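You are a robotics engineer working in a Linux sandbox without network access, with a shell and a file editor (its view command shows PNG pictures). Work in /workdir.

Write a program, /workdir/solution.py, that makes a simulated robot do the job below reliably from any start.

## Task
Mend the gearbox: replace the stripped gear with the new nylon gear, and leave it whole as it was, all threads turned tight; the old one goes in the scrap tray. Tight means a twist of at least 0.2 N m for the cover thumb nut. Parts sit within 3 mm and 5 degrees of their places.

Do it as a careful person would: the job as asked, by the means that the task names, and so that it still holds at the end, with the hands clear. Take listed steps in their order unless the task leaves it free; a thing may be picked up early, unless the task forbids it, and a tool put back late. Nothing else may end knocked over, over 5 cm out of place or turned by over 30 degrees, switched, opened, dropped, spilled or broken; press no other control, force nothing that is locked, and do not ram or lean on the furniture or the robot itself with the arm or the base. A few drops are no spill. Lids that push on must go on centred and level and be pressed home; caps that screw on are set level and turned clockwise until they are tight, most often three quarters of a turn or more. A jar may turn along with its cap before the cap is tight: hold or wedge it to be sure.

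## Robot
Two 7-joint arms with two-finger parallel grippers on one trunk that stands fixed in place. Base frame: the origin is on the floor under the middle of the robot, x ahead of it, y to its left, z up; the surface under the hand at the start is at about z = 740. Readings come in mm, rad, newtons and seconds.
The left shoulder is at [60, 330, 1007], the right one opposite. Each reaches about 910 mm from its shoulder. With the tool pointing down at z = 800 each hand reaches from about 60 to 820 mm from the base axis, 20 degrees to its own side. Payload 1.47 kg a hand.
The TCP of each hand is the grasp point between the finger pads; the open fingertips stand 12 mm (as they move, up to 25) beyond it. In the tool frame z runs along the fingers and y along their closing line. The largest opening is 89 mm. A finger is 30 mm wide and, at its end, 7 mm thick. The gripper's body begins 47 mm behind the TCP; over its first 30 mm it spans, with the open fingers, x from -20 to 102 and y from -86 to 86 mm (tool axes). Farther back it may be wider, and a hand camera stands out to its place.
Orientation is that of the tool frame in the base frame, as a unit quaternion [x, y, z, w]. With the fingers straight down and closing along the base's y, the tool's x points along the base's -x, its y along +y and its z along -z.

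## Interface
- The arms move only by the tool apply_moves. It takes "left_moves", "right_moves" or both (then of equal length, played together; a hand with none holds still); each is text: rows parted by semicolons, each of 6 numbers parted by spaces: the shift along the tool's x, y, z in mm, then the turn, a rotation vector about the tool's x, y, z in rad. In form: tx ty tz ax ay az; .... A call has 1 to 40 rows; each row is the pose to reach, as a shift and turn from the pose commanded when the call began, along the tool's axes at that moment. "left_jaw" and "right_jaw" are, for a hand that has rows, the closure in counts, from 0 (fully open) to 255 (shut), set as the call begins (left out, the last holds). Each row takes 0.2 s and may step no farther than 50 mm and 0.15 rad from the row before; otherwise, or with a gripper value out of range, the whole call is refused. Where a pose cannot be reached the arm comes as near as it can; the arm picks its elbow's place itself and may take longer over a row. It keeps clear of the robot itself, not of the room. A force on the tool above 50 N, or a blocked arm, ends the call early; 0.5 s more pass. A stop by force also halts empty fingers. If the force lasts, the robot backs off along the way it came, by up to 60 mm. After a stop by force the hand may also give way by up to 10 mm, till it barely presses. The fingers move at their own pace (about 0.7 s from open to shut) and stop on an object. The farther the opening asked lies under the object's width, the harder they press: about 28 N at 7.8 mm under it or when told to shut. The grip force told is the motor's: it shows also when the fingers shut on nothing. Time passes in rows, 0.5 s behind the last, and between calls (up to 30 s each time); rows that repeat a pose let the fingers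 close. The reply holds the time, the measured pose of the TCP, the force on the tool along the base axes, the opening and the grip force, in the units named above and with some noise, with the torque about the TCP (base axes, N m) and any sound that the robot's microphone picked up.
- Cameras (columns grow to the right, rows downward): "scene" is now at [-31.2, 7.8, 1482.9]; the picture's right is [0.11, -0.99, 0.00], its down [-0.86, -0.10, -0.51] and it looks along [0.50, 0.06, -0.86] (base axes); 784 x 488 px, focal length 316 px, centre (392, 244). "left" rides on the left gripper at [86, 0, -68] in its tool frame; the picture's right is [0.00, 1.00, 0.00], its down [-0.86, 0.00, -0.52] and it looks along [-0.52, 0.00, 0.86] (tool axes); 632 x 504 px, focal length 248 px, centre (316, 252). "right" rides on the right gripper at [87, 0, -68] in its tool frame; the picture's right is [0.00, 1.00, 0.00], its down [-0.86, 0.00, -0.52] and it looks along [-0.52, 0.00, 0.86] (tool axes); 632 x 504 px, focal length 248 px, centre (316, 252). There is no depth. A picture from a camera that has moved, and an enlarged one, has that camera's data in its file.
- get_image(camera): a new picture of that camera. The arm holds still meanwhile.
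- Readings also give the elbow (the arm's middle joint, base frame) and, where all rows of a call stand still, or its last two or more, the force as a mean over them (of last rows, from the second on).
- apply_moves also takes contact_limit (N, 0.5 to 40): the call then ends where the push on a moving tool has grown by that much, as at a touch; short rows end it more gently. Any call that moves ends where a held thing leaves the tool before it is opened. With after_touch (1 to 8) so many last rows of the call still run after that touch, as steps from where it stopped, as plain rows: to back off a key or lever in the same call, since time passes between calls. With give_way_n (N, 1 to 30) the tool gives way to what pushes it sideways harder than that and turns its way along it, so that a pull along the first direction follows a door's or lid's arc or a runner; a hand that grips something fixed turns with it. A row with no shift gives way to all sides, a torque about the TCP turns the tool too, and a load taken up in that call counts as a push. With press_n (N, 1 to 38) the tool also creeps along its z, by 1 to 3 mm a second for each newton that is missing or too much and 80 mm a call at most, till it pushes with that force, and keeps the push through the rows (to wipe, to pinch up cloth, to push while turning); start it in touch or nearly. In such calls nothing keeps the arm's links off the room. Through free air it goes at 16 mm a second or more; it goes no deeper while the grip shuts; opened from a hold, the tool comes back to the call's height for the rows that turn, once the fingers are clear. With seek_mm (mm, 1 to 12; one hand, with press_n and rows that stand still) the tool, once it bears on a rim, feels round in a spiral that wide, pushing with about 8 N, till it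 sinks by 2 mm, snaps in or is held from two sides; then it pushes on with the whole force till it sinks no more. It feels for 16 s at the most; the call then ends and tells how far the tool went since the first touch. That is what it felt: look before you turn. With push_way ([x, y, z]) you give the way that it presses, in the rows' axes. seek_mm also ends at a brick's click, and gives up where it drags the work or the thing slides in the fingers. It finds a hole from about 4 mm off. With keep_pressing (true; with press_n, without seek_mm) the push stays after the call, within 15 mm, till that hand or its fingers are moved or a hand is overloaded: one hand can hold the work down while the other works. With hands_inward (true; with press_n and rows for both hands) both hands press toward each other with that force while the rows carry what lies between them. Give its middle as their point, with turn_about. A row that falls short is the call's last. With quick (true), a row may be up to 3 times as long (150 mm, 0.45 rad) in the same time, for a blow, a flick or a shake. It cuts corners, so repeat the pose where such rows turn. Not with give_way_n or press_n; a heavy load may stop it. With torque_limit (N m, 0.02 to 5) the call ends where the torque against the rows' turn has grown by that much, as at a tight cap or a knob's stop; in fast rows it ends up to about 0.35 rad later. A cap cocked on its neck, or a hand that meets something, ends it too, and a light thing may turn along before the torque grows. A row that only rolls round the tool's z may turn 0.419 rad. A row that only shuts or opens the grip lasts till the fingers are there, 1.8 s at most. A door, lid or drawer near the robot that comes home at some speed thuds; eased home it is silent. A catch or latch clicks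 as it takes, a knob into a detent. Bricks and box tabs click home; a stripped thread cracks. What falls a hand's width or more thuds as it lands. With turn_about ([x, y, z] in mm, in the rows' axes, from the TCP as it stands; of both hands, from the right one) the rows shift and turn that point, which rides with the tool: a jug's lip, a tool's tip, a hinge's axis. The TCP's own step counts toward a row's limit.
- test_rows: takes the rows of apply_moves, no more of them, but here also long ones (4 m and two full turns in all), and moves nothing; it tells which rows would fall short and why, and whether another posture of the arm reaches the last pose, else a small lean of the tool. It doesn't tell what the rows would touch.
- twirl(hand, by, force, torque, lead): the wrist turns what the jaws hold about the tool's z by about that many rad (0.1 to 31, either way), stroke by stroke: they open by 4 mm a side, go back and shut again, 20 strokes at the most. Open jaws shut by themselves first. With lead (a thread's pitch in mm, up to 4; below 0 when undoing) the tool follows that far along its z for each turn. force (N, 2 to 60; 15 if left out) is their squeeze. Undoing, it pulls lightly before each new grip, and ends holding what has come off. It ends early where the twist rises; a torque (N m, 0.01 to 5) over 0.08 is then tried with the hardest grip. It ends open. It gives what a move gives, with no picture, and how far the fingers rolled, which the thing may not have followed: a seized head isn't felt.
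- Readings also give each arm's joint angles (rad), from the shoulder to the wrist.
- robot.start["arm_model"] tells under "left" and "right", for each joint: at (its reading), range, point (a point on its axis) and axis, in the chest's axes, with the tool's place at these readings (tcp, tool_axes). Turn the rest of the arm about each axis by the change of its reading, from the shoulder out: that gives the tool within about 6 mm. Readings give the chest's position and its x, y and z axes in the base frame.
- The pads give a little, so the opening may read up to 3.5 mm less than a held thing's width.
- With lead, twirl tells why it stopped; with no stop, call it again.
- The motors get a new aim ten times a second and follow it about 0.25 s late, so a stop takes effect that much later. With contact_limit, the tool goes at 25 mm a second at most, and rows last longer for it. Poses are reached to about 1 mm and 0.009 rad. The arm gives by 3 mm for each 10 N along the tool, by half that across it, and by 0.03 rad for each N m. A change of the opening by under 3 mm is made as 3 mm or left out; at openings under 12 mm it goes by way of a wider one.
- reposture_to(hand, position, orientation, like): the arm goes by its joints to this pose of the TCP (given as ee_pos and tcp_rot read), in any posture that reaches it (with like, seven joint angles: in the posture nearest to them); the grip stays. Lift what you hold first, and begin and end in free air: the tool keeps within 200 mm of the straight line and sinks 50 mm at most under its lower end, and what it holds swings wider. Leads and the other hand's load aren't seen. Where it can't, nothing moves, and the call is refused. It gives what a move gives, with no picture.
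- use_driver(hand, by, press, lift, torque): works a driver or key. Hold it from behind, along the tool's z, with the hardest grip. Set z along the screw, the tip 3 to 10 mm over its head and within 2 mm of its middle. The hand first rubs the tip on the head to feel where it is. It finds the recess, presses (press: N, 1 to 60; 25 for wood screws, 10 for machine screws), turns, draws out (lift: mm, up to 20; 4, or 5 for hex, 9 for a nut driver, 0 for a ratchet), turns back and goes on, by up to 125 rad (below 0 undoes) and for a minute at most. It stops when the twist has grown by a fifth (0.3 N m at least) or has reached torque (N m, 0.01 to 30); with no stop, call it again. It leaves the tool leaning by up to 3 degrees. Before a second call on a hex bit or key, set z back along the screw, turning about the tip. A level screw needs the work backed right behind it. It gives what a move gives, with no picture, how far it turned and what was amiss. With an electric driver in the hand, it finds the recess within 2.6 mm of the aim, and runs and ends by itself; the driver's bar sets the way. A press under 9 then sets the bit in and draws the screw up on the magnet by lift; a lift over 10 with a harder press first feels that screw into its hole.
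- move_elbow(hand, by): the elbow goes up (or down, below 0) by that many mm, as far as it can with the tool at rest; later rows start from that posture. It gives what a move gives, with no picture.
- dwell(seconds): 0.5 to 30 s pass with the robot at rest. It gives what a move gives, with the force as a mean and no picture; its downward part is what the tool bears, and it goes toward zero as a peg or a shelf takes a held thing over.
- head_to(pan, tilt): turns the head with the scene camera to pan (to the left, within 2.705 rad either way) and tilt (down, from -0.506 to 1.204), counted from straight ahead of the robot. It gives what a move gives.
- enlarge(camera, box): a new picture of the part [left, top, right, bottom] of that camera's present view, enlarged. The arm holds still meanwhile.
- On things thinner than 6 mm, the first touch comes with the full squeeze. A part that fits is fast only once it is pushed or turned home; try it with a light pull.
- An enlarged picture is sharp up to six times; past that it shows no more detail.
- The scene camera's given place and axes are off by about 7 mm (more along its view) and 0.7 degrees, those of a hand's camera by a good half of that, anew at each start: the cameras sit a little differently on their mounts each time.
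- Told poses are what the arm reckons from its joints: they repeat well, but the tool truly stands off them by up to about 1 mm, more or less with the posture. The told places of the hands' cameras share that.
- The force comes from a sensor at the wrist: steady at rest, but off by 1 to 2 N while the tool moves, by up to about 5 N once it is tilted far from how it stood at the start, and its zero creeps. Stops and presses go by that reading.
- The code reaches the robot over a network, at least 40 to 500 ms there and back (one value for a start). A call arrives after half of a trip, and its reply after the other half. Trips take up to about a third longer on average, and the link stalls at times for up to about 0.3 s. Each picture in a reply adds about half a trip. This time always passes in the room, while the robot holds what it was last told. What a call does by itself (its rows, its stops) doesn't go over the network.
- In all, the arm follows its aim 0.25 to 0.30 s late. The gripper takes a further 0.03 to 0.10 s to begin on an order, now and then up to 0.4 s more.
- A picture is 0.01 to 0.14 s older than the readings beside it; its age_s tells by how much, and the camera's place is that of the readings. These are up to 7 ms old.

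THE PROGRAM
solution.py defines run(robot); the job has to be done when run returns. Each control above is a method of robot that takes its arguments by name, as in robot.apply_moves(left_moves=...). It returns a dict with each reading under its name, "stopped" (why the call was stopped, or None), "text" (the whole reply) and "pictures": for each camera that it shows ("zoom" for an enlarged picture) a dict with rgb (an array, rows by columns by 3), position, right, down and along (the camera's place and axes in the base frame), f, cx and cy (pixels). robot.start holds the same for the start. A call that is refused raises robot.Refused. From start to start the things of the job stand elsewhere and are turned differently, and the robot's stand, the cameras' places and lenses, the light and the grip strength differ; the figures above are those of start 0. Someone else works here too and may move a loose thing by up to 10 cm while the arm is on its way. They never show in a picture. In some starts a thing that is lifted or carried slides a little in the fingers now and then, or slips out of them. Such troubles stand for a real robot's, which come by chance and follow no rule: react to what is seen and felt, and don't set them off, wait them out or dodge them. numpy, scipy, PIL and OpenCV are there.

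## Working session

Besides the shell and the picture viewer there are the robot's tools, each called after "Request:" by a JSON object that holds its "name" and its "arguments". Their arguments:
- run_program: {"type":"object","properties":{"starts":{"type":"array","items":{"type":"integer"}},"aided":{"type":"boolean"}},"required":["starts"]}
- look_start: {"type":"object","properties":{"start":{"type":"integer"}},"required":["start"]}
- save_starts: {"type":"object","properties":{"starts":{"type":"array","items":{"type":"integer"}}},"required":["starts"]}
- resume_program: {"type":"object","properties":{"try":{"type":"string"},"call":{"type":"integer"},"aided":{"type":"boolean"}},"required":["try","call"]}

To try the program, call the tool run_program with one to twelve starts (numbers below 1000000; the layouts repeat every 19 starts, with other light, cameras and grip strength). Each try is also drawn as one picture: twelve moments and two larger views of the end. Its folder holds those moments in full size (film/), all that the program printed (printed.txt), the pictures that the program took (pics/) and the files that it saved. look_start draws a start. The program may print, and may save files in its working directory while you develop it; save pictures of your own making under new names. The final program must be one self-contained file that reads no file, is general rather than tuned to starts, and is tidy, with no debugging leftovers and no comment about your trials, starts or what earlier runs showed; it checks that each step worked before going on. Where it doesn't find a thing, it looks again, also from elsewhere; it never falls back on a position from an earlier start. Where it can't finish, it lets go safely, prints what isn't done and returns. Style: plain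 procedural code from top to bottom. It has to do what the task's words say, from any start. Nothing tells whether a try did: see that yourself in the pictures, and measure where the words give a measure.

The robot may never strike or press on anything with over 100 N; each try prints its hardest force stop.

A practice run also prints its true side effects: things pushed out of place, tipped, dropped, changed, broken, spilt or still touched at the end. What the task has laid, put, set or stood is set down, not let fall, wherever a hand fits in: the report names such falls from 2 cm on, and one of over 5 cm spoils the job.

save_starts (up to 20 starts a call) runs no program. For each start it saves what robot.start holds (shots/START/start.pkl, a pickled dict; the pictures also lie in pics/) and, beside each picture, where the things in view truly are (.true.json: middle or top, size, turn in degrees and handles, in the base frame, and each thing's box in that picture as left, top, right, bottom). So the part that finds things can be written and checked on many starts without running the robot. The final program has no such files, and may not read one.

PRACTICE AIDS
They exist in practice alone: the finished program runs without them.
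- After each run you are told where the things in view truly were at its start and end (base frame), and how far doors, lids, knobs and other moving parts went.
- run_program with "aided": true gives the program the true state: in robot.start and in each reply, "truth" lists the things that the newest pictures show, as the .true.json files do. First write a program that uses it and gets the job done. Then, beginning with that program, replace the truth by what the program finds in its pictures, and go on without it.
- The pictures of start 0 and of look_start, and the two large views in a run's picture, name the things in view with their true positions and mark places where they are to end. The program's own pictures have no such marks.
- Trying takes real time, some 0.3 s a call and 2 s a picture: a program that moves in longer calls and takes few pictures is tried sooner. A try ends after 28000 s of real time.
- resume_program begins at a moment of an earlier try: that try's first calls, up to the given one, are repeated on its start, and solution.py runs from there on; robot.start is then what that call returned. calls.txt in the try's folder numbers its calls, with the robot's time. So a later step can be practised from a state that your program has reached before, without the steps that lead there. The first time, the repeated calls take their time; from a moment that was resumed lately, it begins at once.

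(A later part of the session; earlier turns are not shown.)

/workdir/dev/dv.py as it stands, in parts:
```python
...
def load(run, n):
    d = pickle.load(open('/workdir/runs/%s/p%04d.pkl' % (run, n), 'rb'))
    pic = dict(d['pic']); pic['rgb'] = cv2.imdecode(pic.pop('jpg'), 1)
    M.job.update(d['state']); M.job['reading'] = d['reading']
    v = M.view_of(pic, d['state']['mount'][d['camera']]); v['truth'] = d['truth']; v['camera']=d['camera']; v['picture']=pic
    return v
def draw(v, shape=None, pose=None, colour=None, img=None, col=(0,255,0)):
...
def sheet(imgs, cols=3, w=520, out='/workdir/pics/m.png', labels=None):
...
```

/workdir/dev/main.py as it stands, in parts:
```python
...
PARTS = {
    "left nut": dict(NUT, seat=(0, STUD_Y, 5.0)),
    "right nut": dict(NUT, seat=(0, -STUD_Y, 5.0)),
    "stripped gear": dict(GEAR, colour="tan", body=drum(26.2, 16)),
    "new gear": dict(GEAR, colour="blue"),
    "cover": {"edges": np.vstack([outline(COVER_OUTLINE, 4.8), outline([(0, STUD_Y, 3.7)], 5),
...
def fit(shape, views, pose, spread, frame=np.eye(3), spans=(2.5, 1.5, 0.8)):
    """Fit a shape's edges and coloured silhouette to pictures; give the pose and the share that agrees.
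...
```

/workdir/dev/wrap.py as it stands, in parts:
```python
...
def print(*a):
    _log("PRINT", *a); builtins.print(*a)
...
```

```bash
cd /workdir; cat > dev/lg.py <<'EOF'
import sys,re
run=sys.argv[1]; a=int(sys.argv[2]); b=int(sys.argv[3]); full=len(sys.argv)>4
n=0
for l in open('/workdir/runs/%s/log.txt'%run):
    l=l.rstrip()
    m=re.match(r'#(\d+)',l)
    if m: n=int(m.group(1))
    if a<=n<=b:
        if not full and re.match(r"#\d+ apply .*el \[[-0-9, ]*\] *(\{'[a-z]*_jaw': \d{1,2}\})? *$",l): continue
        if not full and 'match_outline' in l: continue
        l=l.replace("the force on the tool changed by as much as was asked","TOUCH").replace("np.float64","").replace("'","").replace("stopped in ","").replace(" hand)",")").replace("fingers rolled","roll").replace("contact_limit","cl").replace(", force: 25","")
        l=re.sub(r' el \[[-0-9, ]*\]','',l) if not full else l
        print(re.sub(r' +',' ',l)[:230])
EOF
grep -n "== screw_on\|== fit_part" -A1 runs/014_start0/log.txt | head -20 | cut -c1-60; python dev/lg.py 014_start0 100 235
```

```text
154:== fit_part new gear
155-#100 apply l t563 [340.0, 322.4, 1039.1] h15 F [-0.5, 0.
--
178:== fit_part new gear
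179-== locate_case right
--
224:== fit_part cover
225-== locate_case right
--
265:== screw_on right nut
266-== locate_case right
--
353:== screw_on right nut
354-== locate_case right
--
448:== screw_on right nut
449-== locate_case right
--
544:== screw_on right nut
545-== locate_case right
== locate_case right
#103 enlarge right
 fit -> (([415. -61.9 795. ] yaw 1.1 tilt 0.0), 1.00)
== find_part new gear
#105 enlarge right
#107 enlarge right
 fit -> (([316.6 -9.5 749.3] yaw -0.0 tilt 0.0), 1.00)
 measure right new gear -> ([316.6 -9.5 749.3] yaw -0.0 tilt 0.0)
== grasp right new gear
#108 apply r t578 [317.0, -9.7, 850.9] h0 F [0.6, 0.0, -0.1] w 38.1 g 0.1 {right_jaw: 146}
#110 apply r t581 [316.3, -8.9, 793.8] h0 F [0.7, 0.6, -0.4] w 38.1 g 0.1 {cl: 5}
#111 apply r t583 [316.3, -9.0, 793.7] h0 F [0.6, 0.6, -0.3] w 0.0 g 21.9 {right_jaw: 255}
PRINT Trying again: the fingers did not close on the new gear
== recover
#112 apply r t585 [316.3, -9.0, 793.7] h0 F [0.6, 0.4, -0.3] w 12.8 g 0.0 {right_jaw: 217}
== fit_part new gear
== locate_case right
#115 enlarge right
 TRUE new nylon gear [340.0, -88.0, 763.0] yaw -49.0 tilt 0 [749.0, 777.0]
 fit -> (([415. -62. 795.] yaw 1.1 tilt 0.0), 0.97)
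== find_part new gear
#117 enlarge right
 measure right new gear -> None
#118 get_image right
#120 enlarge right
#122 enlarge right
 fit -> (([340.7 -89. 748.7] yaw -0.0 tilt 0.0), 0.98)
 measure right new gear -> ([340.7 -89. 748.7] yaw -0.0 tilt 0.0)
== grasp right new gear
#123 apply r t602 [341.2, -89.3, 851.1] h-149 F [0.2, 0.4, 0.0] w 38.1 g 0.1 {right_jaw: 146}
#125 apply r t606 [341.1, -88.5, 792.8] h-149 F [0.4, 0.3, 0.3] w 38.1 g 0.1 {cl: 5}
#126 apply r t608 [341.1, -88.5, 793.1] h-149 F [0.5, -0.3, 0.6] w 24.0 g 28.2 {right_jaw: 255}
#127 apply r t611 [340.6, -88.5, 825.2] h-149 F [0.6, 0.9, -1.0] w 24.0 g 27.2 {cl: 12}
== put_on right new gear
#130 enlarge right
 TRUE new nylon gear [415.0, -62.0, 841.0] yaw 100.0 tilt 0 [827.0, 855.0]
 fit -> (([416.2 -62.5 826.1] yaw -0.1 tilt 0.4), 0.69)
 see_hold right -> None
 HOLD [-1.47 -0.66 44.42] [0. 0. 0.]
#132 apply r t626 [414.1, -61.5, 820.9] h0 F [0.1, 0.3, 0.1] w 24.0 g 27.7 {cl: 4} row 30 (right): TOUCH
#133 apply r t628 [414.1, -61.4, 820.9] h0 F [-2.6, -1.5, 6.9] w 24.0 g 27.9 {press_n: 7}
#134 apply r t631 [414.1, -61.5, 820.9] h0 F [0.1, 0.5, -0.2] w 37.1 g 0.1 {right_jaw: 149}
== check_seated right new gear
== locate_case right
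#138 enlarge right
 TRUE new nylon gear [414.0, -61.0, 791.0] yaw 100.0 tilt 0 [777.0, 805.0]
 fit -> (([415. -61.7 795. ] yaw 1.1 tilt 0.0), 1.00)
 fit -> (([414.9 -61.7 778.2] yaw 1.1 tilt 0.0), 0.96)
== fit_part cover
== locate_case right
#140 enlarge right
 fit -> (([415.1 -61.7 795. ] yaw 1.1 tilt 0.0), 1.00)
== find_part cover
#142 enlarge right
#144 enlarge right
 fit -> (([ 482.4 -209.4 749. ] yaw -1.0 tilt 0.0), 0.94)
 measure right cover -> ([ 482.4 -209.4 749. ] yaw -1.0 tilt 0.0)
== grasp right cover
#147 apply r t649 [482.3, -209.4, 782.0] h-1 F [0.5, 0.4, -0.2] w 56.3 g 0.1 {cl: 5}
#148 apply r t651 [482.2, -209.3, 782.3] h-1 F [0.5, 0.4, -0.1] w 40.0 g 27.8 {right_jaw: 255}
#149 apply r t654 [482.3, -209.1, 814.5] h-1 F [0.3, 0.1, -1.1] w 40.0 g 27.4 {cl: 12}
== put_on right cover
#152 enlarge right
 TRUE gear cover [414.0, -62.0, 837.0] yaw -89.0 tilt 0 [826.0, 849.0]
 fit -> (([415. -62.2 825.8] yaw 0.5 tilt 0.2), 0.81)
 see_hold right -> None
 HOLD [-0.13 -0.67 33.26] [0. 0. 0.4]
#154 apply r t665 [415.0, -61.0, 828.3] h1 F [0.5, 0.5, 0.2] w 40.0 g 27.3 {cl: 4} row 18 (right): TOUCH
#155 apply r t667 [415.3, -60.8, 828.3] h1 F [-1.1, 0.7, 4.6] w 40.0 g 27.5 {press_n: 7}
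#156 apply r t669 [415.3, -60.9, 828.3] h1 F [0.4, 0.2, 0.1] w 52.8 g 0.1 {right_jaw: 103}
== check_seated right cover
== locate_case right
#160 enlarge right
 fit -> (([415.1 -61.8 795. ] yaw 1.1 tilt 0.0), 1.00)
 fit -> (([415.3 -61.4 795.2] yaw 1.0 tilt 0.0), 0.93)
== screw_on right nut
== locate_case right
#162 enlarge right
 fit -> (([415.1 -61.8 795. ] yaw 1.1 tilt 0.0), 1.00)
== find_part right nut
#164 enlarge right
#166 enlarge right
 fit -> (([ 333.4 -149.1 749.2] yaw -0.0 tilt 0.0), 0.99)
 measure right right nut -> ([ 333.4 -149.1 749.2] yaw -0.0 tilt 0.0)
== grasp right right nut
#167 apply r t683 [333.6, -149.3, 851.3] h-0 F [0.6, 0.3, 0.1] w 40.0 g 0.1 {right_jaw: 140}
#169 apply r t686 [333.8, -149.6, 776.4] h0 F [0.0, 0.2, -0.1] w 40.0 g 0.1 {cl: 5}
#170 apply r t688 [333.6, -149.6, 776.4] h-0 F [0.7, 0.6, 0.2] w 25.3 g 27.7 {right_jaw: 255}
#171 apply r t692 [333.3, -149.0, 808.5] h-0 F [0.0, 0.0, -0.1] w 25.3 g 28.0 {cl: 12}
== put_on right right nut
#174 enlarge right
 TRUE cover thumb nut [416.0, -119.0, 835.0] yaw 90.0 tilt 1 [828.0, 843.0]
 fit -> (([ 418.4 -119.5 827.1] yaw -0.0 tilt 0.0), 1.00)
 see_hold right -> None
 HOLD [-1.77 -0.54 27.18] [0. 0. 0.]
#176 apply r t700 [415.5, -118.7, 837.4] h-0 F [0.8, -0.4, 0.6] w 25.3 g 28.4 {cl: 4} row 8 (right): TOUCH
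#177 apply r t702 [415.2, -119.2, 831.8] h-0 F [2.6, -0.7, 1.8] w 25.3 g 28.1 {press_n: 7}
#178 twirl r t767 [414.0, -118.5, 827.9] h60 F [0.4, 0.4, -0.1] w 38.1 g 0.1 {by: 31, lead: (1.0), torque: 0.3} [roll: 20.944, strokes: 7]
#179 twirl r t828 [413.8, -119.3, 825.5] h60 F [0.6, 0.1, -0.1] w 38.1 g 0.0 {by: 31, lead: (1.0), torque: 0.3} [roll: 15.708, strokes: 6]
#180 twirl r t865 [414.3, -118.8, 825.3] h-161 F [0.2, 0.1, -0.2] w 38.1 g 0.0 {by: 31, lead: (1.0), torque: 0.3} the twist at the wrist rose to the torque asked for [roll: 3.648, strokes: 4]
== check_seated right right nut
== locate_case right
#184 enlarge right
 TRUE new nylon gear [413.0, -61.0, 791.0] yaw 100.0 tilt 0 [777.0, 805.0]
 TRUE gear cover [414.0, -61.0, 806.0] yaw -90.0 tilt 0 [795.0, 818.0]
 TRUE cover thumb nut [414.0, -119.0, 807.0] yaw 66.0 tilt 0 [800.0, 814.0]
 TRUE motor gear case [439.0, -61.0, 781.0] yaw -90.0 tilt 0 [749.0, 813.0]
 fit -> (([414.1 -61.7 795. ] yaw 0.4 tilt 0.0), 0.96)
 fit -> (([ 414.4 -119.1 801.1] yaw 0.4 tilt 0.0), 0.94)
== grasp right right nut
#185 apply r t874 [413.9, -119.6, 851.5] h0 F [0.0, 0.3, 0.0] w 40.0 g 0.0 {right_jaw: 140}
#187 apply r t877 [414.5, -119.4, 828.7] h0 F [0.1, 0.4, -0.4] w 40.0 g 0.2 {cl: 5}
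#188 apply r t879 [414.4, -119.2, 828.7] h1 F [0.2, 2.0, 0.1] w 25.6 g 28.5 {right_jaw: 255}
#189 twirl r t902 [413.3, -119.2, 827.8] h-163 F [0.2, 0.1, -0.5] w 38.4 g 0.0 {by: 6, lead: (1.0), torque: 0.3} [roll: 6.004, strokes: 3]
== check_seated right right nut
== locate_case right
#193 enlarge right
 TRUE cover thumb nut [414.0, -119.0, 807.0] yaw 64.0 tilt 0 [800.0, 814.0]
 fit -> (([413.8 -61.8 795. ] yaw 0.3 tilt 0.0), 0.96)
 fit -> (([ 414. -118.7 801.9] yaw 0.3 tilt 0.0), 0.99)
== grasp right right nut
#194 apply r t912 [414.3, -120.8, 851.0] h0 F [0.2, -0.1, -0.2] w 40.3 g 0.0 {right_jaw: 140}
#196 apply r t915 [414.4, -119.6, 828.4] h0 F [0.1, 0.3, -0.1] w 40.3 g 0.1 {cl: 5}
#197 apply r t917 [414.3, -119.4, 828.4] h0 F [0.5, 1.3, -0.1] w 25.6 g 27.9 {right_jaw: 255}
#198 twirl r t939 [414.0, -119.3, 827.6] h-163 F [0.4, 0.1, -0.1] w 38.4 g 0.1 {by: 6, lead: (1.0), torque: 0.3} [roll: 6.004, strokes: 3]
== check_seated right right nut
== locate_case right
#202 enlarge right
 TRUE new nylon gear [413.0, -62.0, 791.0] yaw 100.0 tilt 0 [777.0, 805.0]
 TRUE cover thumb nut [414.0, -119.0, 807.0] yaw 62.0 tilt 0 [800.0, 814.0]
 fit -> (([414.1 -61.9 795. ] yaw 0.3 tilt 0.0), 0.97)
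 fit -> (([ 414.3 -119.2 801.3] yaw 0.3 tilt 0.0), 0.96)
== grasp right right nut
#203 apply r t948 [414.3, -120.1, 851.5] h-0 F [-0.2, 0.2, -0.4] w 40.3 g 0.0 {right_jaw: 140}
#205 apply r t951 [414.3, -120.0, 828.1] h0 F [-0.1, 0.1, -0.1] w 40.3 g 0.1 {cl: 5}
#206 apply r t953 [414.2, -119.5, 828.3] h0 F [-0.7, 0.0, 0.6] w 25.6 g 28.0 {right_jaw: 255}
#207 twirl r t976 [413.5, -119.4, 827.8] h-163 F [0.4, 0.2, -0.3] w 38.4 g 0.1 {by: 6, lead: (1.0), torque: 0.3} [roll: 6.004, strokes: 3]
PRINT Trying again: the right nut does not get tight
== recover
== screw_on right nut
== locate_case right
#211 enlarge right
 TRUE cover thumb nut [414.0, -119.0, 807.0] yaw 60.0 tilt 0 [800.0, 814.0]
 fit -> (([414.3 -62.2 795. ] yaw 0.2 tilt 0.0), 0.97)
== locate_case right
#213 enlarge right
 fit -> (([414.1 -62. 795. ] yaw 0.3 tilt 0.0), 0.96)
== grasp right right nut
#214 apply r t987 [414.5, -120.2, 850.8] h-0 F [0.0, 0.2, -0.3] w 40.3 g 0.0 {right_jaw: 140}
#216 apply r t990 [414.1, -119.5, 827.7] h0 F [0.2, 0.4, 0.1] w 40.3 g 0.0 {cl: 5}
#217 apply r t991 [414.2, -119.4, 827.7] h0 F [0.3, 0.5, 0.1] w 25.3 g 27.9 {right_jaw: 255}
#218 twirl r t1059 [414.7, -119.4, 829.6] h0 F [0.4, 0.0, -0.6] w 38.4 g 0.1 {by: -31, lead: (-1.0)} [roll: -12.584, strokes: 6]
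#219 twirl r t1126 [414.3, -119.4, 831.9] h0 F [-0.1, 0.0, -0.2] w 38.4 g 0.1 {by: -31, lead: (-1.0)} [roll: -12.584, strokes: 6]
#220 twirl r t1200 [414.7, -119.6, 834.2] h0 F [-0.3, 0.2, 0.0] w 38.4 g 0.1 {by: -31, lead: (-1.0)} [roll: -15.708, strokes: 6]
#221 twirl r t1258 [414.5, -120.3, 841.2] h-0 F [0.0, 0.2, 0.1] w 25.6 g 27.9 {by: -31, lead: (-1.0)} it has come off its thread and is still held [roll: -12.566, strokes: 5]
#222 apply r t1260 [414.7, -120.2, 852.9] h-0 F [0.0, -0.3, -0.1] w 25.6 g 27.8 {cl: 12}
== put_on right right nut
#224 enlarge right
 TRUE new nylon gear [413.0, -63.0, 791.0] yaw 100.0 tilt 0 [777.0, 805.0]
 TRUE gear cover [414.0, -62.0, 806.0] yaw -89.0 tilt 0 [795.0, 818.0]
 TRUE cover thumb nut [414.0, -120.0, 831.0] yaw -104.0 tilt 2 [824.0, 839.0]
 TRUE motor gear case [439.0, -62.0, 781.0] yaw -89.0 tilt 0 [749.0, 813.0]
 fit -> (([ 412.3 -119.8 826.5] yaw 0.0 tilt 0.2), 0.93)
 see_hold right -> None
 HOLD [ 1.61 -0.36 27.7 ] [-0. -0. 0.]
#226 apply r t1265 [415.9, -119.5, 841.7] h0 F [-0.7, -0.5, 0.6] w 25.6 g 27.5 {cl: 4} row 4 (right): TOUCH
#227 apply r t1267 [415.9, -119.6, 840.8] h0 F [-3.3, -2.0, 6.6] w 25.6 g 28.1 {press_n: 7}
#228 apply r t1270 [414.5, -120.2, 835.3] h-0 F [0.5, -0.3, 0.1] w 25.6 g 27.8 {press_n: 8, seek_mm: 4} row 5 (right): it sank and bears again, or is held from two sides [the right tool went since the first touch: [-1.5, -0.8, -5.
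#229 apply r t1271 [414.6, -120.1, 835.3] h-0 F [-1.8, -1.4, 4.9] w 25.6 g 27.9 {press_n: 7}
#230 apply r t1278 [413.8, -120.9, 834.8] h-1 F [0.4, -0.3, 0.4] w 25.6 g 27.8 {press_n: 8, seek_mm: 4} row 5 (right): it sank and bears again, or is held from two sides [the right tool went since the first touch: [-0.8, -0.7, -0.
#231 apply r t1280 [413.8, -120.9, 834.7] h-1 F [-2.5, -2.0, 7.0] w 25.6 g 27.5 {press_n: 7}
#232 twirl r t1344 [413.1, -120.8, 831.1] h59 F [-0.5, 0.0, 0.4] w 38.4 g 0.1 {by: 31, lead: (1.0), torque: 0.3} [roll: 20.944, strokes: 7]
#233 twirl r t1405 [413.2, -121.5, 828.3] h59 F [-0.3, -0.2, -0.2] w 38.4 g 0.1 {by: 31, lead: (1.0), torque: 0.3} [roll: 15.708, strokes: 6]
#234 twirl r t1442 [414.1, -121.2, 828.3] h-143 F [-0.5, 0.1, 0.2] w 38.4 g 0.1 {by: 31, lead: (1.0), torque: 0.3} it turns too hard, or the strokes slip, at about 0.29 N m [roll: 3.194, strokes: 4]
== check_seated right right nut
== locate_case right
```

```bash
cd /workdir/dev && cat > t1.py <<'EOF'
from dv import *
sh=M.PARTS['right nut']
ims=[]
for n,g in ((164,(333.4,-149.1,749)),(166,(333.4,-149.1,749)),(174,(416.3,-119.4,828.5)),(224,(414,-119.8,824.3))):
    v=load('014_start0',n); p0=(np.array(g,float),np.eye(3))
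    p,s=M.fit(sh,[v],p0,(5,5,5,0,0,0)); print(n,g,np.round(p[0],1),s)
    p,s=M.fit(sh,[v],p0,(5,5,0,0,0,0)); print(n,g,np.round(p[0],1),s)
    ims.append(draw(v,sh,p,colour='red'))
sheet(ims,cols=2,w=700)
EOF
python t1.py
```

```text
164 (333.4, -149.1, 749) [ 333.  -148.3  750.7] 1.0
164 (333.4, -149.1, 749) [ 333.3 -149.1  749. ] 1.0
166 (333.4, -149.1, 749) [ 332.7 -149.2  750.9] 0.9722222222222222
166 (333.4, -149.1, 749) [ 333.7 -149.2  749. ] 0.9583333333333334
174 (416.3, -119.4, 828.5) [ 416.3 -119.5  828.9] 0.9444444444444444
174 (416.3, -119.4, 828.5) [ 416.8 -119.5  828.5] 0.9444444444444444
224 (414, -119.8, 824.3) [ 414.3 -119.8  824.6] 0.9722222222222222
224 (414, -119.8, 824.3) [ 414.7 -119.8  824.3] 0.9722222222222222
```

View /workdir/pics/m.png

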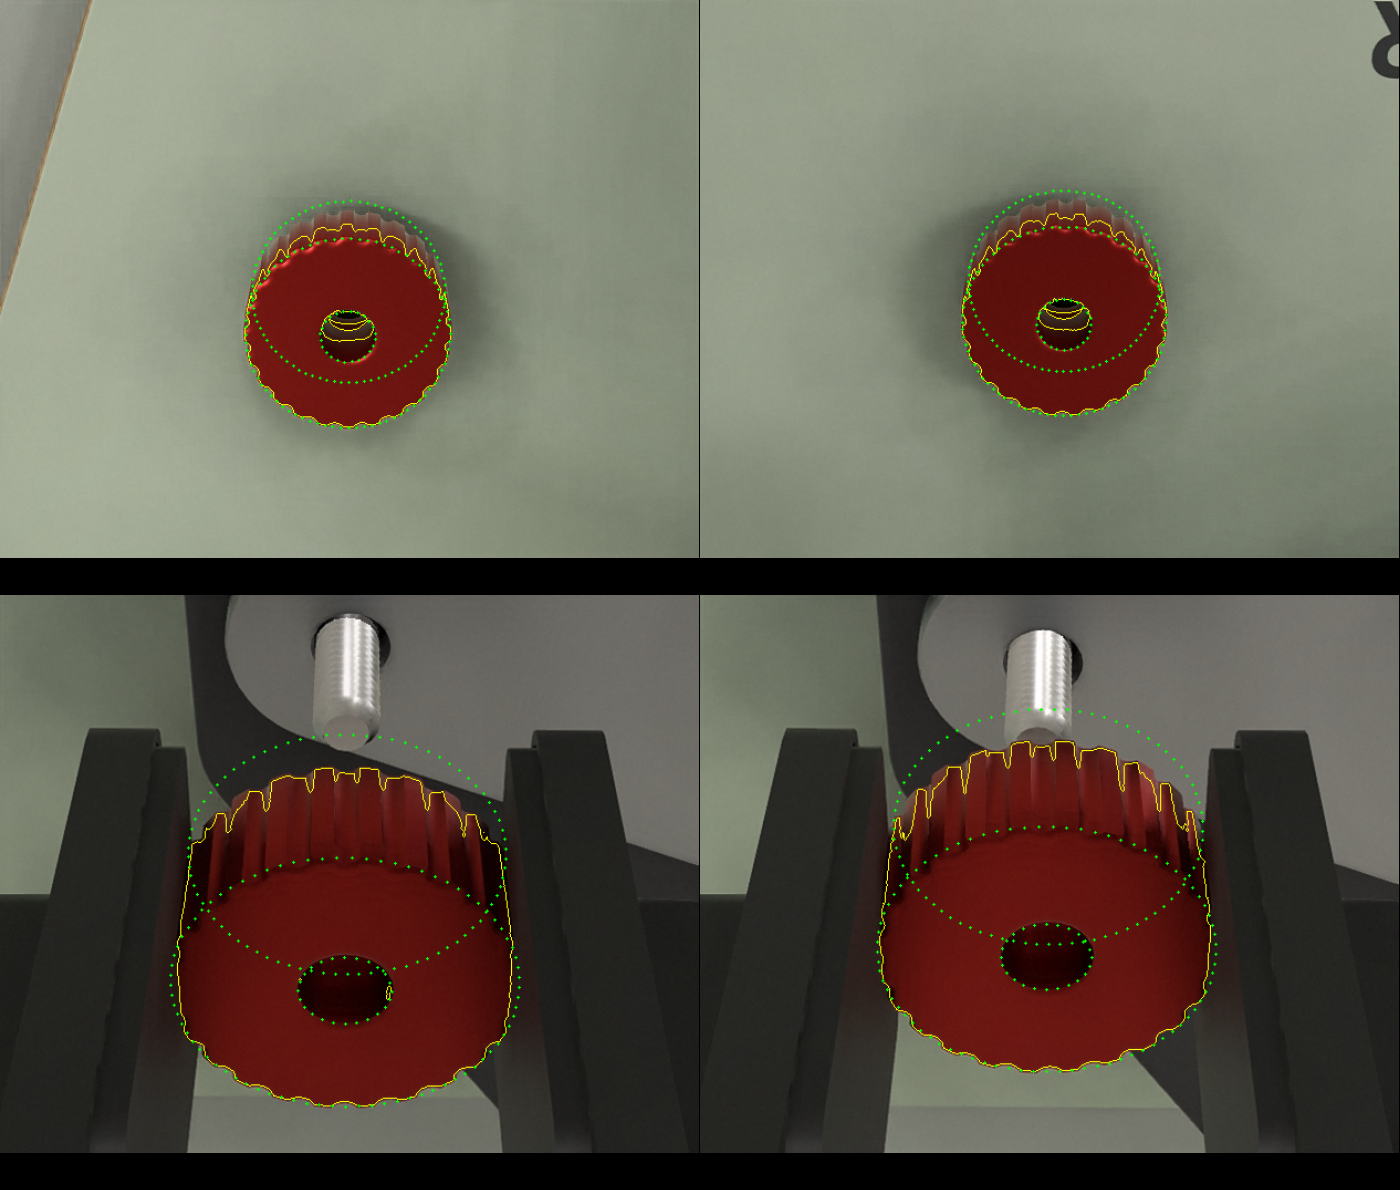

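```bash
cd /workdir && python dev/lg.py 014_start4 68 100 | cut -c1-330; grep -m1 "leav\|left the" runs/014_start4/log.txt | cut -c1-400; echo ======; grep -n "PRINT" runs/014_start5/log.txt; grep -B14 -m1 "PRINT" runs/014_start5/log.txt | cut -c1-220
```

```text
#69 apply l t483 [432.7, 174.6, 776.4] h-0 F [-0.1, -0.1, 0.6] w 25.2 g 27.9 {cl: 3} row 9 (left): TOUCH
#70 apply l t485 [432.7, 174.6, 776.4] h-0 F [0.0, -0.2, 0.4] w 38.4 g 0.0 {left_jaw: 145}
== take_off cover
== locate_case left
#73 enlarge left
 TRUE cover thumb nut [433.0, 175.0, 756.0] yaw 88.0 tilt 0 [749.0, 763.0]
 fit -> (([514.3 90.4 795. ] yaw 0.0 tilt 0.0), 1.00)
== grasp left cover
#75 apply l t494 [513.9, 90.7, 827.8] h0 F [-0.2, -0.2, 0.2] w 56.5 g 0.1 {cl: 5}
#76 apply l t496 [513.9, 90.7, 828.1] h0 F [-0.2, -0.3, 0.4] w 39.9 g 27.3 {left_jaw: 255}
#77 apply l t499 [514.6, 90.1, 859.6] h0 F [0.0, -0.2, 0.2] w 39.7 g 1.2 {cl: 12}
== lay_aside left
#78 apply l t500 [512.9, 85.7, 858.5] h0 F [-0.1, 0.2, 0.3] w 0.0 g 22.6 row 1 (left): the held thing left the tool
PRINT Trying again: the cover slipped out of the fingers
== recover
== take_off cover
== find_part cover
#80 enlarge left
#82 enlarge left
 fit -> (([528. 91.9 750.8] yaw -0.1 tilt 0.0), 0.18)
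 fit -> (([526.9 91.3 753.4] yaw -1.2 tilt 3.7), 0.21)
 measure left cover -> None
#83 get_image left
#85 enlarge left
#87 enlarge left
 fit -> (([607.6 102.5 749.7] yaw -13.3 tilt 0.0), 0.13)
 fit -> (([607.5 102.8 751.1] yaw -14.5 tilt 3.6), 0.15)
 measure left cover -> None
#89 get_image scene
#92 enlarge left
#94 enlarge left
 fit -> (([538.8 86.9 747.3] yaw 0.1 tilt 0.0), 0.14)
 fit -> (([538.8 87. 747.4] yaw -0.1 tilt 0.8), 0.14)
 measure left cover -> None
#96 get_image left
#99 enlarge left
#78 apply l t500 [512.9, 85.7, 858.5] h0 F [-0.1, 0.2, 0.3] w 0.0 g 22.6 el [185, 284]  stopped in row 1 (left hand): the held thing left the tool 
======
140:PRINT Trying again: the right arm cannot reach [622. 159. 880.]
214:PRINT Trying again: the fingers did not close on the new gear
392:PRINT Trying again: the right nut does not get tight
476:PRINT Stopped, as the gearbox is not to be found. Not done: screw the right nut tight; screw the left nut tight.
#81 apply r t489 [564.6, -58.6, 850.9] h0 F [-0.2, 0.0, 0.4] w 38.1 g 0.0 el [252, -311] {'right_jaw': 146}  
#82 apply r t490 [564.6, -58.2, 837.6] h0 F [-0.4, 0.3, 0.6] w 38.1 g 0.1 el [259, -309]   
#83 apply r t492 [565.2, -59.0, 820.7] h0 F [-0.1, 0.4, 0.6] w 38.1 g 0.0 el [265, -309] {'contact_limit': 5}  
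#84 apply r t494 [565.3, -59.6, 820.9] h0 F [-0.1, -1.5, 1.1] w 24.0 g 27.8 el [265, -309] {'right_jaw': 255}  
#85 apply r t497 [564.7, -59.6, 852.7] h0 F [-0.1, 0.4, -0.4] w 24.0 g 28.6 el [253, -310] {'contact_limit': 12}  
#86 apply r t498 [564.7, -59.0, 870.3] h0 F [-0.1, 0.1, -0.2] w 24.0 g 28.2 el [247, -312]   
#87 apply r t502 [611.6, 122.2, 878.5] h0 F [-0.3, 0.5, -0.5] w 24.0 g 28.5 el [290, -155]   
#88 apply r t503 [611.7, 123.6, 878.5] h0 F [0.0, 0.2, -0.4] w 24.0 g 28.1 el [288, -146]   
#89 apply r t504 [610.6, 125.6, 878.1] h0 F [-0.2, 0.4, -0.4] w 24.0 g 28.3 el [286, -145]   
#90 apply r t505 [610.8, 125.5, 878.2] h0 F [0.1, 0.3, -0.6] w 24.0 g 28.2 el [289, -149]   
#91 apply r t506 [610.7, 125.5, 877.9] h0 F [0.0, 0.3, -0.5] w 24.0 g 28.1 el [289, -149]   
#92 apply r t508 [610.0, 126.5, 877.0] h0 F [-0.2, 0.4, -0.2] w 24.0 g 27.5 el [288, -149]   
#93 apply r t508 [610.2, 126.2, 877.2] h0 F [-0.4, 0.5, -0.6] w 24.0 g 28.3 el [288, -149]   
#94 apply r t510 [610.2, 126.5, 877.5] h0 F [-0.3, 0.3, -0.2] w 24.0 g 28.4 el [287, -148]   
PRINT Trying again: the right arm cannot reach [622. 159. 880.]
```

```bash
cd /workdir && python dev/lg.py 014_start5 225 285 | cut -c1-200; echo =====; grep -B12 -m1 "PRINT" runs/014_start11/log.txt | cut -c1-220;  grep "move_" runs/014_start*/log.txt | head -8 | cut -c1-200
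```

```text
#225 twirl r t1004 [564.4, -118.9, 828.0] h-164 F [0.0, 0.3, 0.9] w 38.5 g 0.0 {by: 6, lead: (1.0), torque: 0.3} [roll: 6.004, strokes: 3]
== check_seated right right nut
== locate_case right
#229 enlarge right
 TRUE cover thumb nut [564.0, -119.0, 807.0] yaw -119.0 tilt 0 [800.0, 814.0]
 fit -> (([563.9 -60.5 795. ] yaw -0.2 tilt 0.0), 0.97)
 fit -> (([ 563.7 -117.5 801.7] yaw -0.2 tilt 0.0), 0.96)
== grasp right right nut
#230 apply r t1013 [563.0, -118.8, 850.7] h-0 F [0.1, 0.6, 0.9] w 40.5 g 0.1 {right_jaw: 140}
#232 apply r t1016 [563.7, -118.7, 828.3] h-0 F [0.0, 0.5, 0.9] w 40.5 g 0.1 {cl: 5}
#233 apply r t1018 [563.7, -119.2, 828.6] h-0 F [-0.9, -2.3, 2.1] w 25.3 g 28.0 {right_jaw: 255}
#234 twirl r t1042 [563.5, -119.2, 827.5] h-164 F [-0.2, 0.4, 0.7] w 38.5 g 0.0 {by: 6, lead: (1.0), torque: 0.3} [roll: 6.004, strokes: 3]
PRINT Trying again: the right nut does not get tight
== recover
== screw_on right nut
== locate_case right
#238 enlarge right
 TRUE cover thumb nut [564.0, -119.0, 807.0] yaw -120.0 tilt 0 [800.0, 814.0]
 fit -> (([564. -60.8 795. ] yaw -0.2 tilt 0.0), 0.97)
== locate_case right
#240 enlarge right
 fit -> (([564. -60.8 795. ] yaw -0.2 tilt 0.0), 0.97)
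== grasp right right nut
#241 apply r t1052 [564.0, -119.2, 851.0] h-0 F [-0.2, 0.8, 1.3] w 40.5 g 0.0 {right_jaw: 140}
#243 apply r t1055 [564.2, -118.3, 827.7] h-0 F [-0.3, 0.7, 1.0] w 40.5 g 0.1 {cl: 5}
#244 apply r t1057 [564.3, -119.3, 827.7] h-0 F [-0.8, -2.0, 1.5] w 25.3 g 28.2 {right_jaw: 255}
#245 twirl r t1131 [564.6, -119.5, 829.2] h-5 F [0.1, 0.7, 1.1] w 38.5 g 0.0 {by: -31, lead: (-1.0)} [roll: -9.338, strokes: 8]
#246 twirl r t1200 [563.8, -119.6, 831.5] h34 F [0.0, 0.3, 1.1] w 38.5 g 0.1 {by: -31, lead: (-1.0)} [roll: -13.282, strokes: 6]
#247 twirl r t1275 [564.0, -119.8, 835.0] h34 F [-0.6, 0.7, 0.9] w 38.5 g 0.1 {by: -31, lead: (-1.0)} [roll: -15.708, strokes: 6]
#248 twirl r t1350 [563.9, -120.5, 838.2] h34 F [0.3, 0.7, 0.5] w 38.5 g 0.1 {by: -31, lead: (-1.0)} [roll: -15.708, strokes: 6]
#249 twirl r t1368 [563.1, -120.3, 844.2] h34 F [0.2, 0.7, 0.6] w 25.3 g 27.7 {by: -31, lead: (-1.0)} it has come off its thread and is still held [roll: -3.142, strokes: 2]
#250 apply r t1369 [563.1, -120.9, 853.4] h34 F [0.0, 0.8, 0.6] w 25.3 g 28.2 {cl: 12}
== put_on right right nut
#252 enlarge right
 TRUE new nylon gear [564.0, -62.0, 791.0] yaw -135.0 tilt 0 [777.0, 805.0]
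 TRUE gear cover [564.0, -62.0, 806.0] yaw -90.0 tilt 0 [795.0, 818.0]
 TRUE cover thumb nut [565.0, -119.0, 828.0] yaw -61.0 tilt 1 [821.0, 836.0]
 TRUE motor gear case [590.0, -62.0, 781.0] yaw -90.0 tilt 0 [749.0, 813.0]
 fit -> (([ 559.4 -118. 826.2] yaw 0.1 tilt 0.1), 0.79)
 see_hold right -> None
 HOLD [ 5.29 1.12 27.7 ] [-0. -0. 0.]
#254 apply r t1374 [569.1, -119.8, 845.3] h0 F [0.3, 0.7, 1.3] w 25.3 g 28.4 {cl: 4} row 3 (right): TOUCH
#255 apply r t1376 [570.1, -119.5, 844.6] h0 F [-0.3, 0.4, 5.7] w 25.3 g 28.1 {press_n: 7}
#256 apply r t1386 [570.5, -120.3, 836.7] h2 F [0.5, 1.0, 1.8] w 25.5 g 28.0 {press_n: 8, seek_mm: 4} row 5 (right): it sank and bears again, or is held from two sides [the right tool went since the f
#257 apply r t1388 [570.7, -120.0, 836.6] h1 F [-2.4, -0.3, 6.8] w 25.5 g 27.8 {press_n: 7}
#258 apply r t1405 [573.7, -120.3, 831.9] h1 F [-2.1, -1.9, 12.9] w 25.5 g 27.8 {press_n: 8, seek_mm: 4} [the right tool went since the first touch: [3.0, -0.2, -4.5]]
#259 apply r t1407 [573.7, -120.1, 832.0] h1 F [1.1, 0.5, 6.3] w 25.5 g 27.8 {press_n: 7}
#260 twirl r t1429 [562.6, -122.1, 829.6] h-129 F [0.5, 0.4, 0.6] w 5.5 g 27.3 {by: 31, lead: (1.0), torque: 0.3} the grip shut on nothing [roll: 5.411, strokes: 2]
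== check_seated right right nut
== locate_case right
#265 enlarge right
 TRUE new nylon gear [562.0, -69.0, 799.0] yaw -135.0 tilt 6 [781.0, 816.0]
 TRUE gear cover [563.0, -67.0, 814.0] yaw -89.0 tilt 6 [794.0, 834.0]
 TRUE cover thumb nut [548.0, -144.0, 756.0] yaw -85.0 tilt 1 [749.0, 763.0]
 TRUE motor gear case [587.0, -70.0, 787.0] yaw -89.0 tilt 6 [745.0, 830.0]
 fit -> (([564.1 -77.1 795. ] yaw 8.1 tilt 0.0), 0.42)
#267 get_image right
#269 enlarge right
 fit -> (([563.5 -75. 795. ] yaw 6.6 tilt 0.0), 0.37)
#271 get_image right
#274 enlarge right
 fit -> (([563.7 -75.6 795. ] yaw 6.8 tilt 0.0), 0.37)
#276 get_image right
#279 enlarge right
 fit -> (([563.8 -75.6 795. ] yaw 7.0 tilt 0.0), 0.39)
#281 get_image right
PRINT Stopped, as the gearbox is not to be found. Not done: screw the right nut tight; screw the left nut tight.
== recover
=====
    measure right new gear -> ([ 286.  -209.8  747.6] yaw 0.0 tilt 17.5)
== grasp right new gear
#109 apply r t536 [268.2, -209.7, 851.2] h0 F [-0.1, 0.4, 0.1] w 38.1 g 0.1 el [-66, -510] {'right_jaw': 146}  
#110 move_ r t537 [268.4, -209.6, 851.3] h0 F [0.1, 0.5, 0.2] w 38.1 g 0.0 el [-67, -511] {'by': 150}  
#111 apply r t538 [268.4, -209.6, 851.3] h0 F [0.2, 0.6, 0.2] w 38.1 g 0.1 el [-67, -511]   
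#112 apply r t539 [268.5, -209.6, 851.3] h0 F [0.2, 0.4, 0.2] w 38.1 g 0.1 el [-67, -511]   
#113 apply r t540 [268.4, -209.6, 851.3] h0 F [0.2, 0.5, 0.2] w 38.1 g 0.1 el [-67, -511]   
#114 apply r t541 [268.5, -209.6, 851.3] h0 F [0.2, 0.5, 0.1] w 38.1 g 0.1 el [-67, -511]   
#115 apply r t542 [268.4, -209.6, 851.3] h0 F [0.2, 0.5, 0.2] w 38.1 g 0.0 el [-67, -511]   
#116 apply r t543 [268.4, -209.6, 851.3] h0 F [0.2, 0.6, 0.3] w 38.1 g 0.0 el [-67, -511]   
#117 apply r t544 [268.4, -209.6, 851.3] h0 F [0.2, 0.6, 0.2] w 38.1 g 0.1 el [-67, -511]   
#118 apply r t544 [268.5, -209.6, 851.3] h0 F [0.2, 0.5, 0.2] w 38.1 g 0.0 el [-67, -511]   
PRINT Trying again: the right arm cannot reach [ 268. -210.  806.]
runs/014_start0/log.txt:#17 move_ r t30 [340.1, -438.4, 1039.3] h-38 F [-0.1, 0.4, 0.2] w 74.9 g 0.1 el [-80, -363] {'by': 150}  
runs/014_start0/log.txt:#31 move_ l t58 [340.4, 321.0, 1039.9] h15 F [-0.2, -0.1, 0.0] w 74.9 g 0.1 el [-82, 384] {'by': 150}  
runs/014_start11/log.txt:#80 move_ r t492 [340.7, -441.8, 1039.3] h-38 F [0.1, 0.6, -0.1] w 53.3 g 0.0 el [-80, -389] {'by': 150}  
runs/014_start11/log.txt:#104 move_ r t531 [265.3, -231.6, 864.8] h-68 F [0.1, 0.3, -0.1] w 65.1 g 0.1 el [-82, -425] {'by': 150}  
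runs/014_start11/log.txt:#107 move_ r t535 [296.4, -207.3, 865.4] h-0 F [0.0, 0.2, -0.2] w 65.1 g 0.0 el [-17, -432] {'by': 150}  
runs/014_start11/log.txt:#110 move_ r t537 [268.4, -209.6, 851.3] h0 F [0.1, 0.5, 0.2] w 38.1 g 0.0 el [-67, -511] {'by': 150}  
runs/014_start11/log.txt:#122 move_ r t551 [287.0, -224.6, 863.8] h-69 F [-0.1, 0.6, 0.1] w 65.1 g 0.2 el [-43, -431] {'by': 150}  
runs/014_start11/log.txt:#125 move_ r t555 [297.0, -207.8, 865.2] h-0 F [0.0, 0.5, 0.1] w 65.1 g 0.0 el [-35, -401] {'by': 150}  
```

```bash
cd /workdir && ls runs/014_start5/film | head -20; cd dev; python dv.py 014_start5 252 265 267; python - <<'EOF'
import pickle
d=pickle.load(open('/workdir/shots/0/start.pkl','rb'))
m=d['arm_model']['right']
print(m.keys() if isinstance(m,dict) else type(m))
print(m)
EOF
```

```text
00_0s.png
01_19s.png
02_45s.png
03_59s.png
04_245s.png
05_417s.png
06_524s.png
07_612s.png
08_819s.png
09_1004s.png
10_1275s.png
11_1462s.png
dict_keys(['at', 'range', 'point', 'axis', 'slides', 'tcp', 'tool_axes'])
{'at': [1.46014, -0.47386, -0.86464, 2.07397, -0.36111, 1.39906, -2.42374], 'range': [[-3.05433, 3.05433], [-2.02458, 2.05949], [-3.05433, 3.05433], [-0.05236, 3.15905], [-3.05433, 3.05433], [-1.65806, 3.10669], [-3.05433, 3.05433]], 'point': [[60.0, -330.0, 0.0], [60.0, -330.0, 0.0], [45.2, -462.9, 260.7], [88.3, -437.2, 276.3], [369.9, -227.8, 289.6], [369.9, -227.8, 289.6], [427.3, -177.8, 192.7]], 'axis': [[0.0, 0.0, 1.0], [-0.9939, 0.1104, 0.0], [-0.0504, -0.4536, 0.8898], [-0.5702, 0.7445, 0.3472], [0.7426, 0.6479, -0.1697], [-0.6575, 0.7534, -0.001], [0.0015, 0.0, -1.0]], 'slides': [False, False, False, False, False, False, False], 'tcp': [427.5, -177.8, 42.9], 'tool_axes': [[-1.0, 0.0004, -0.0015], [0.0004, 1.0, 0.0], [0.0015, 0.0, -1.0]]}
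```

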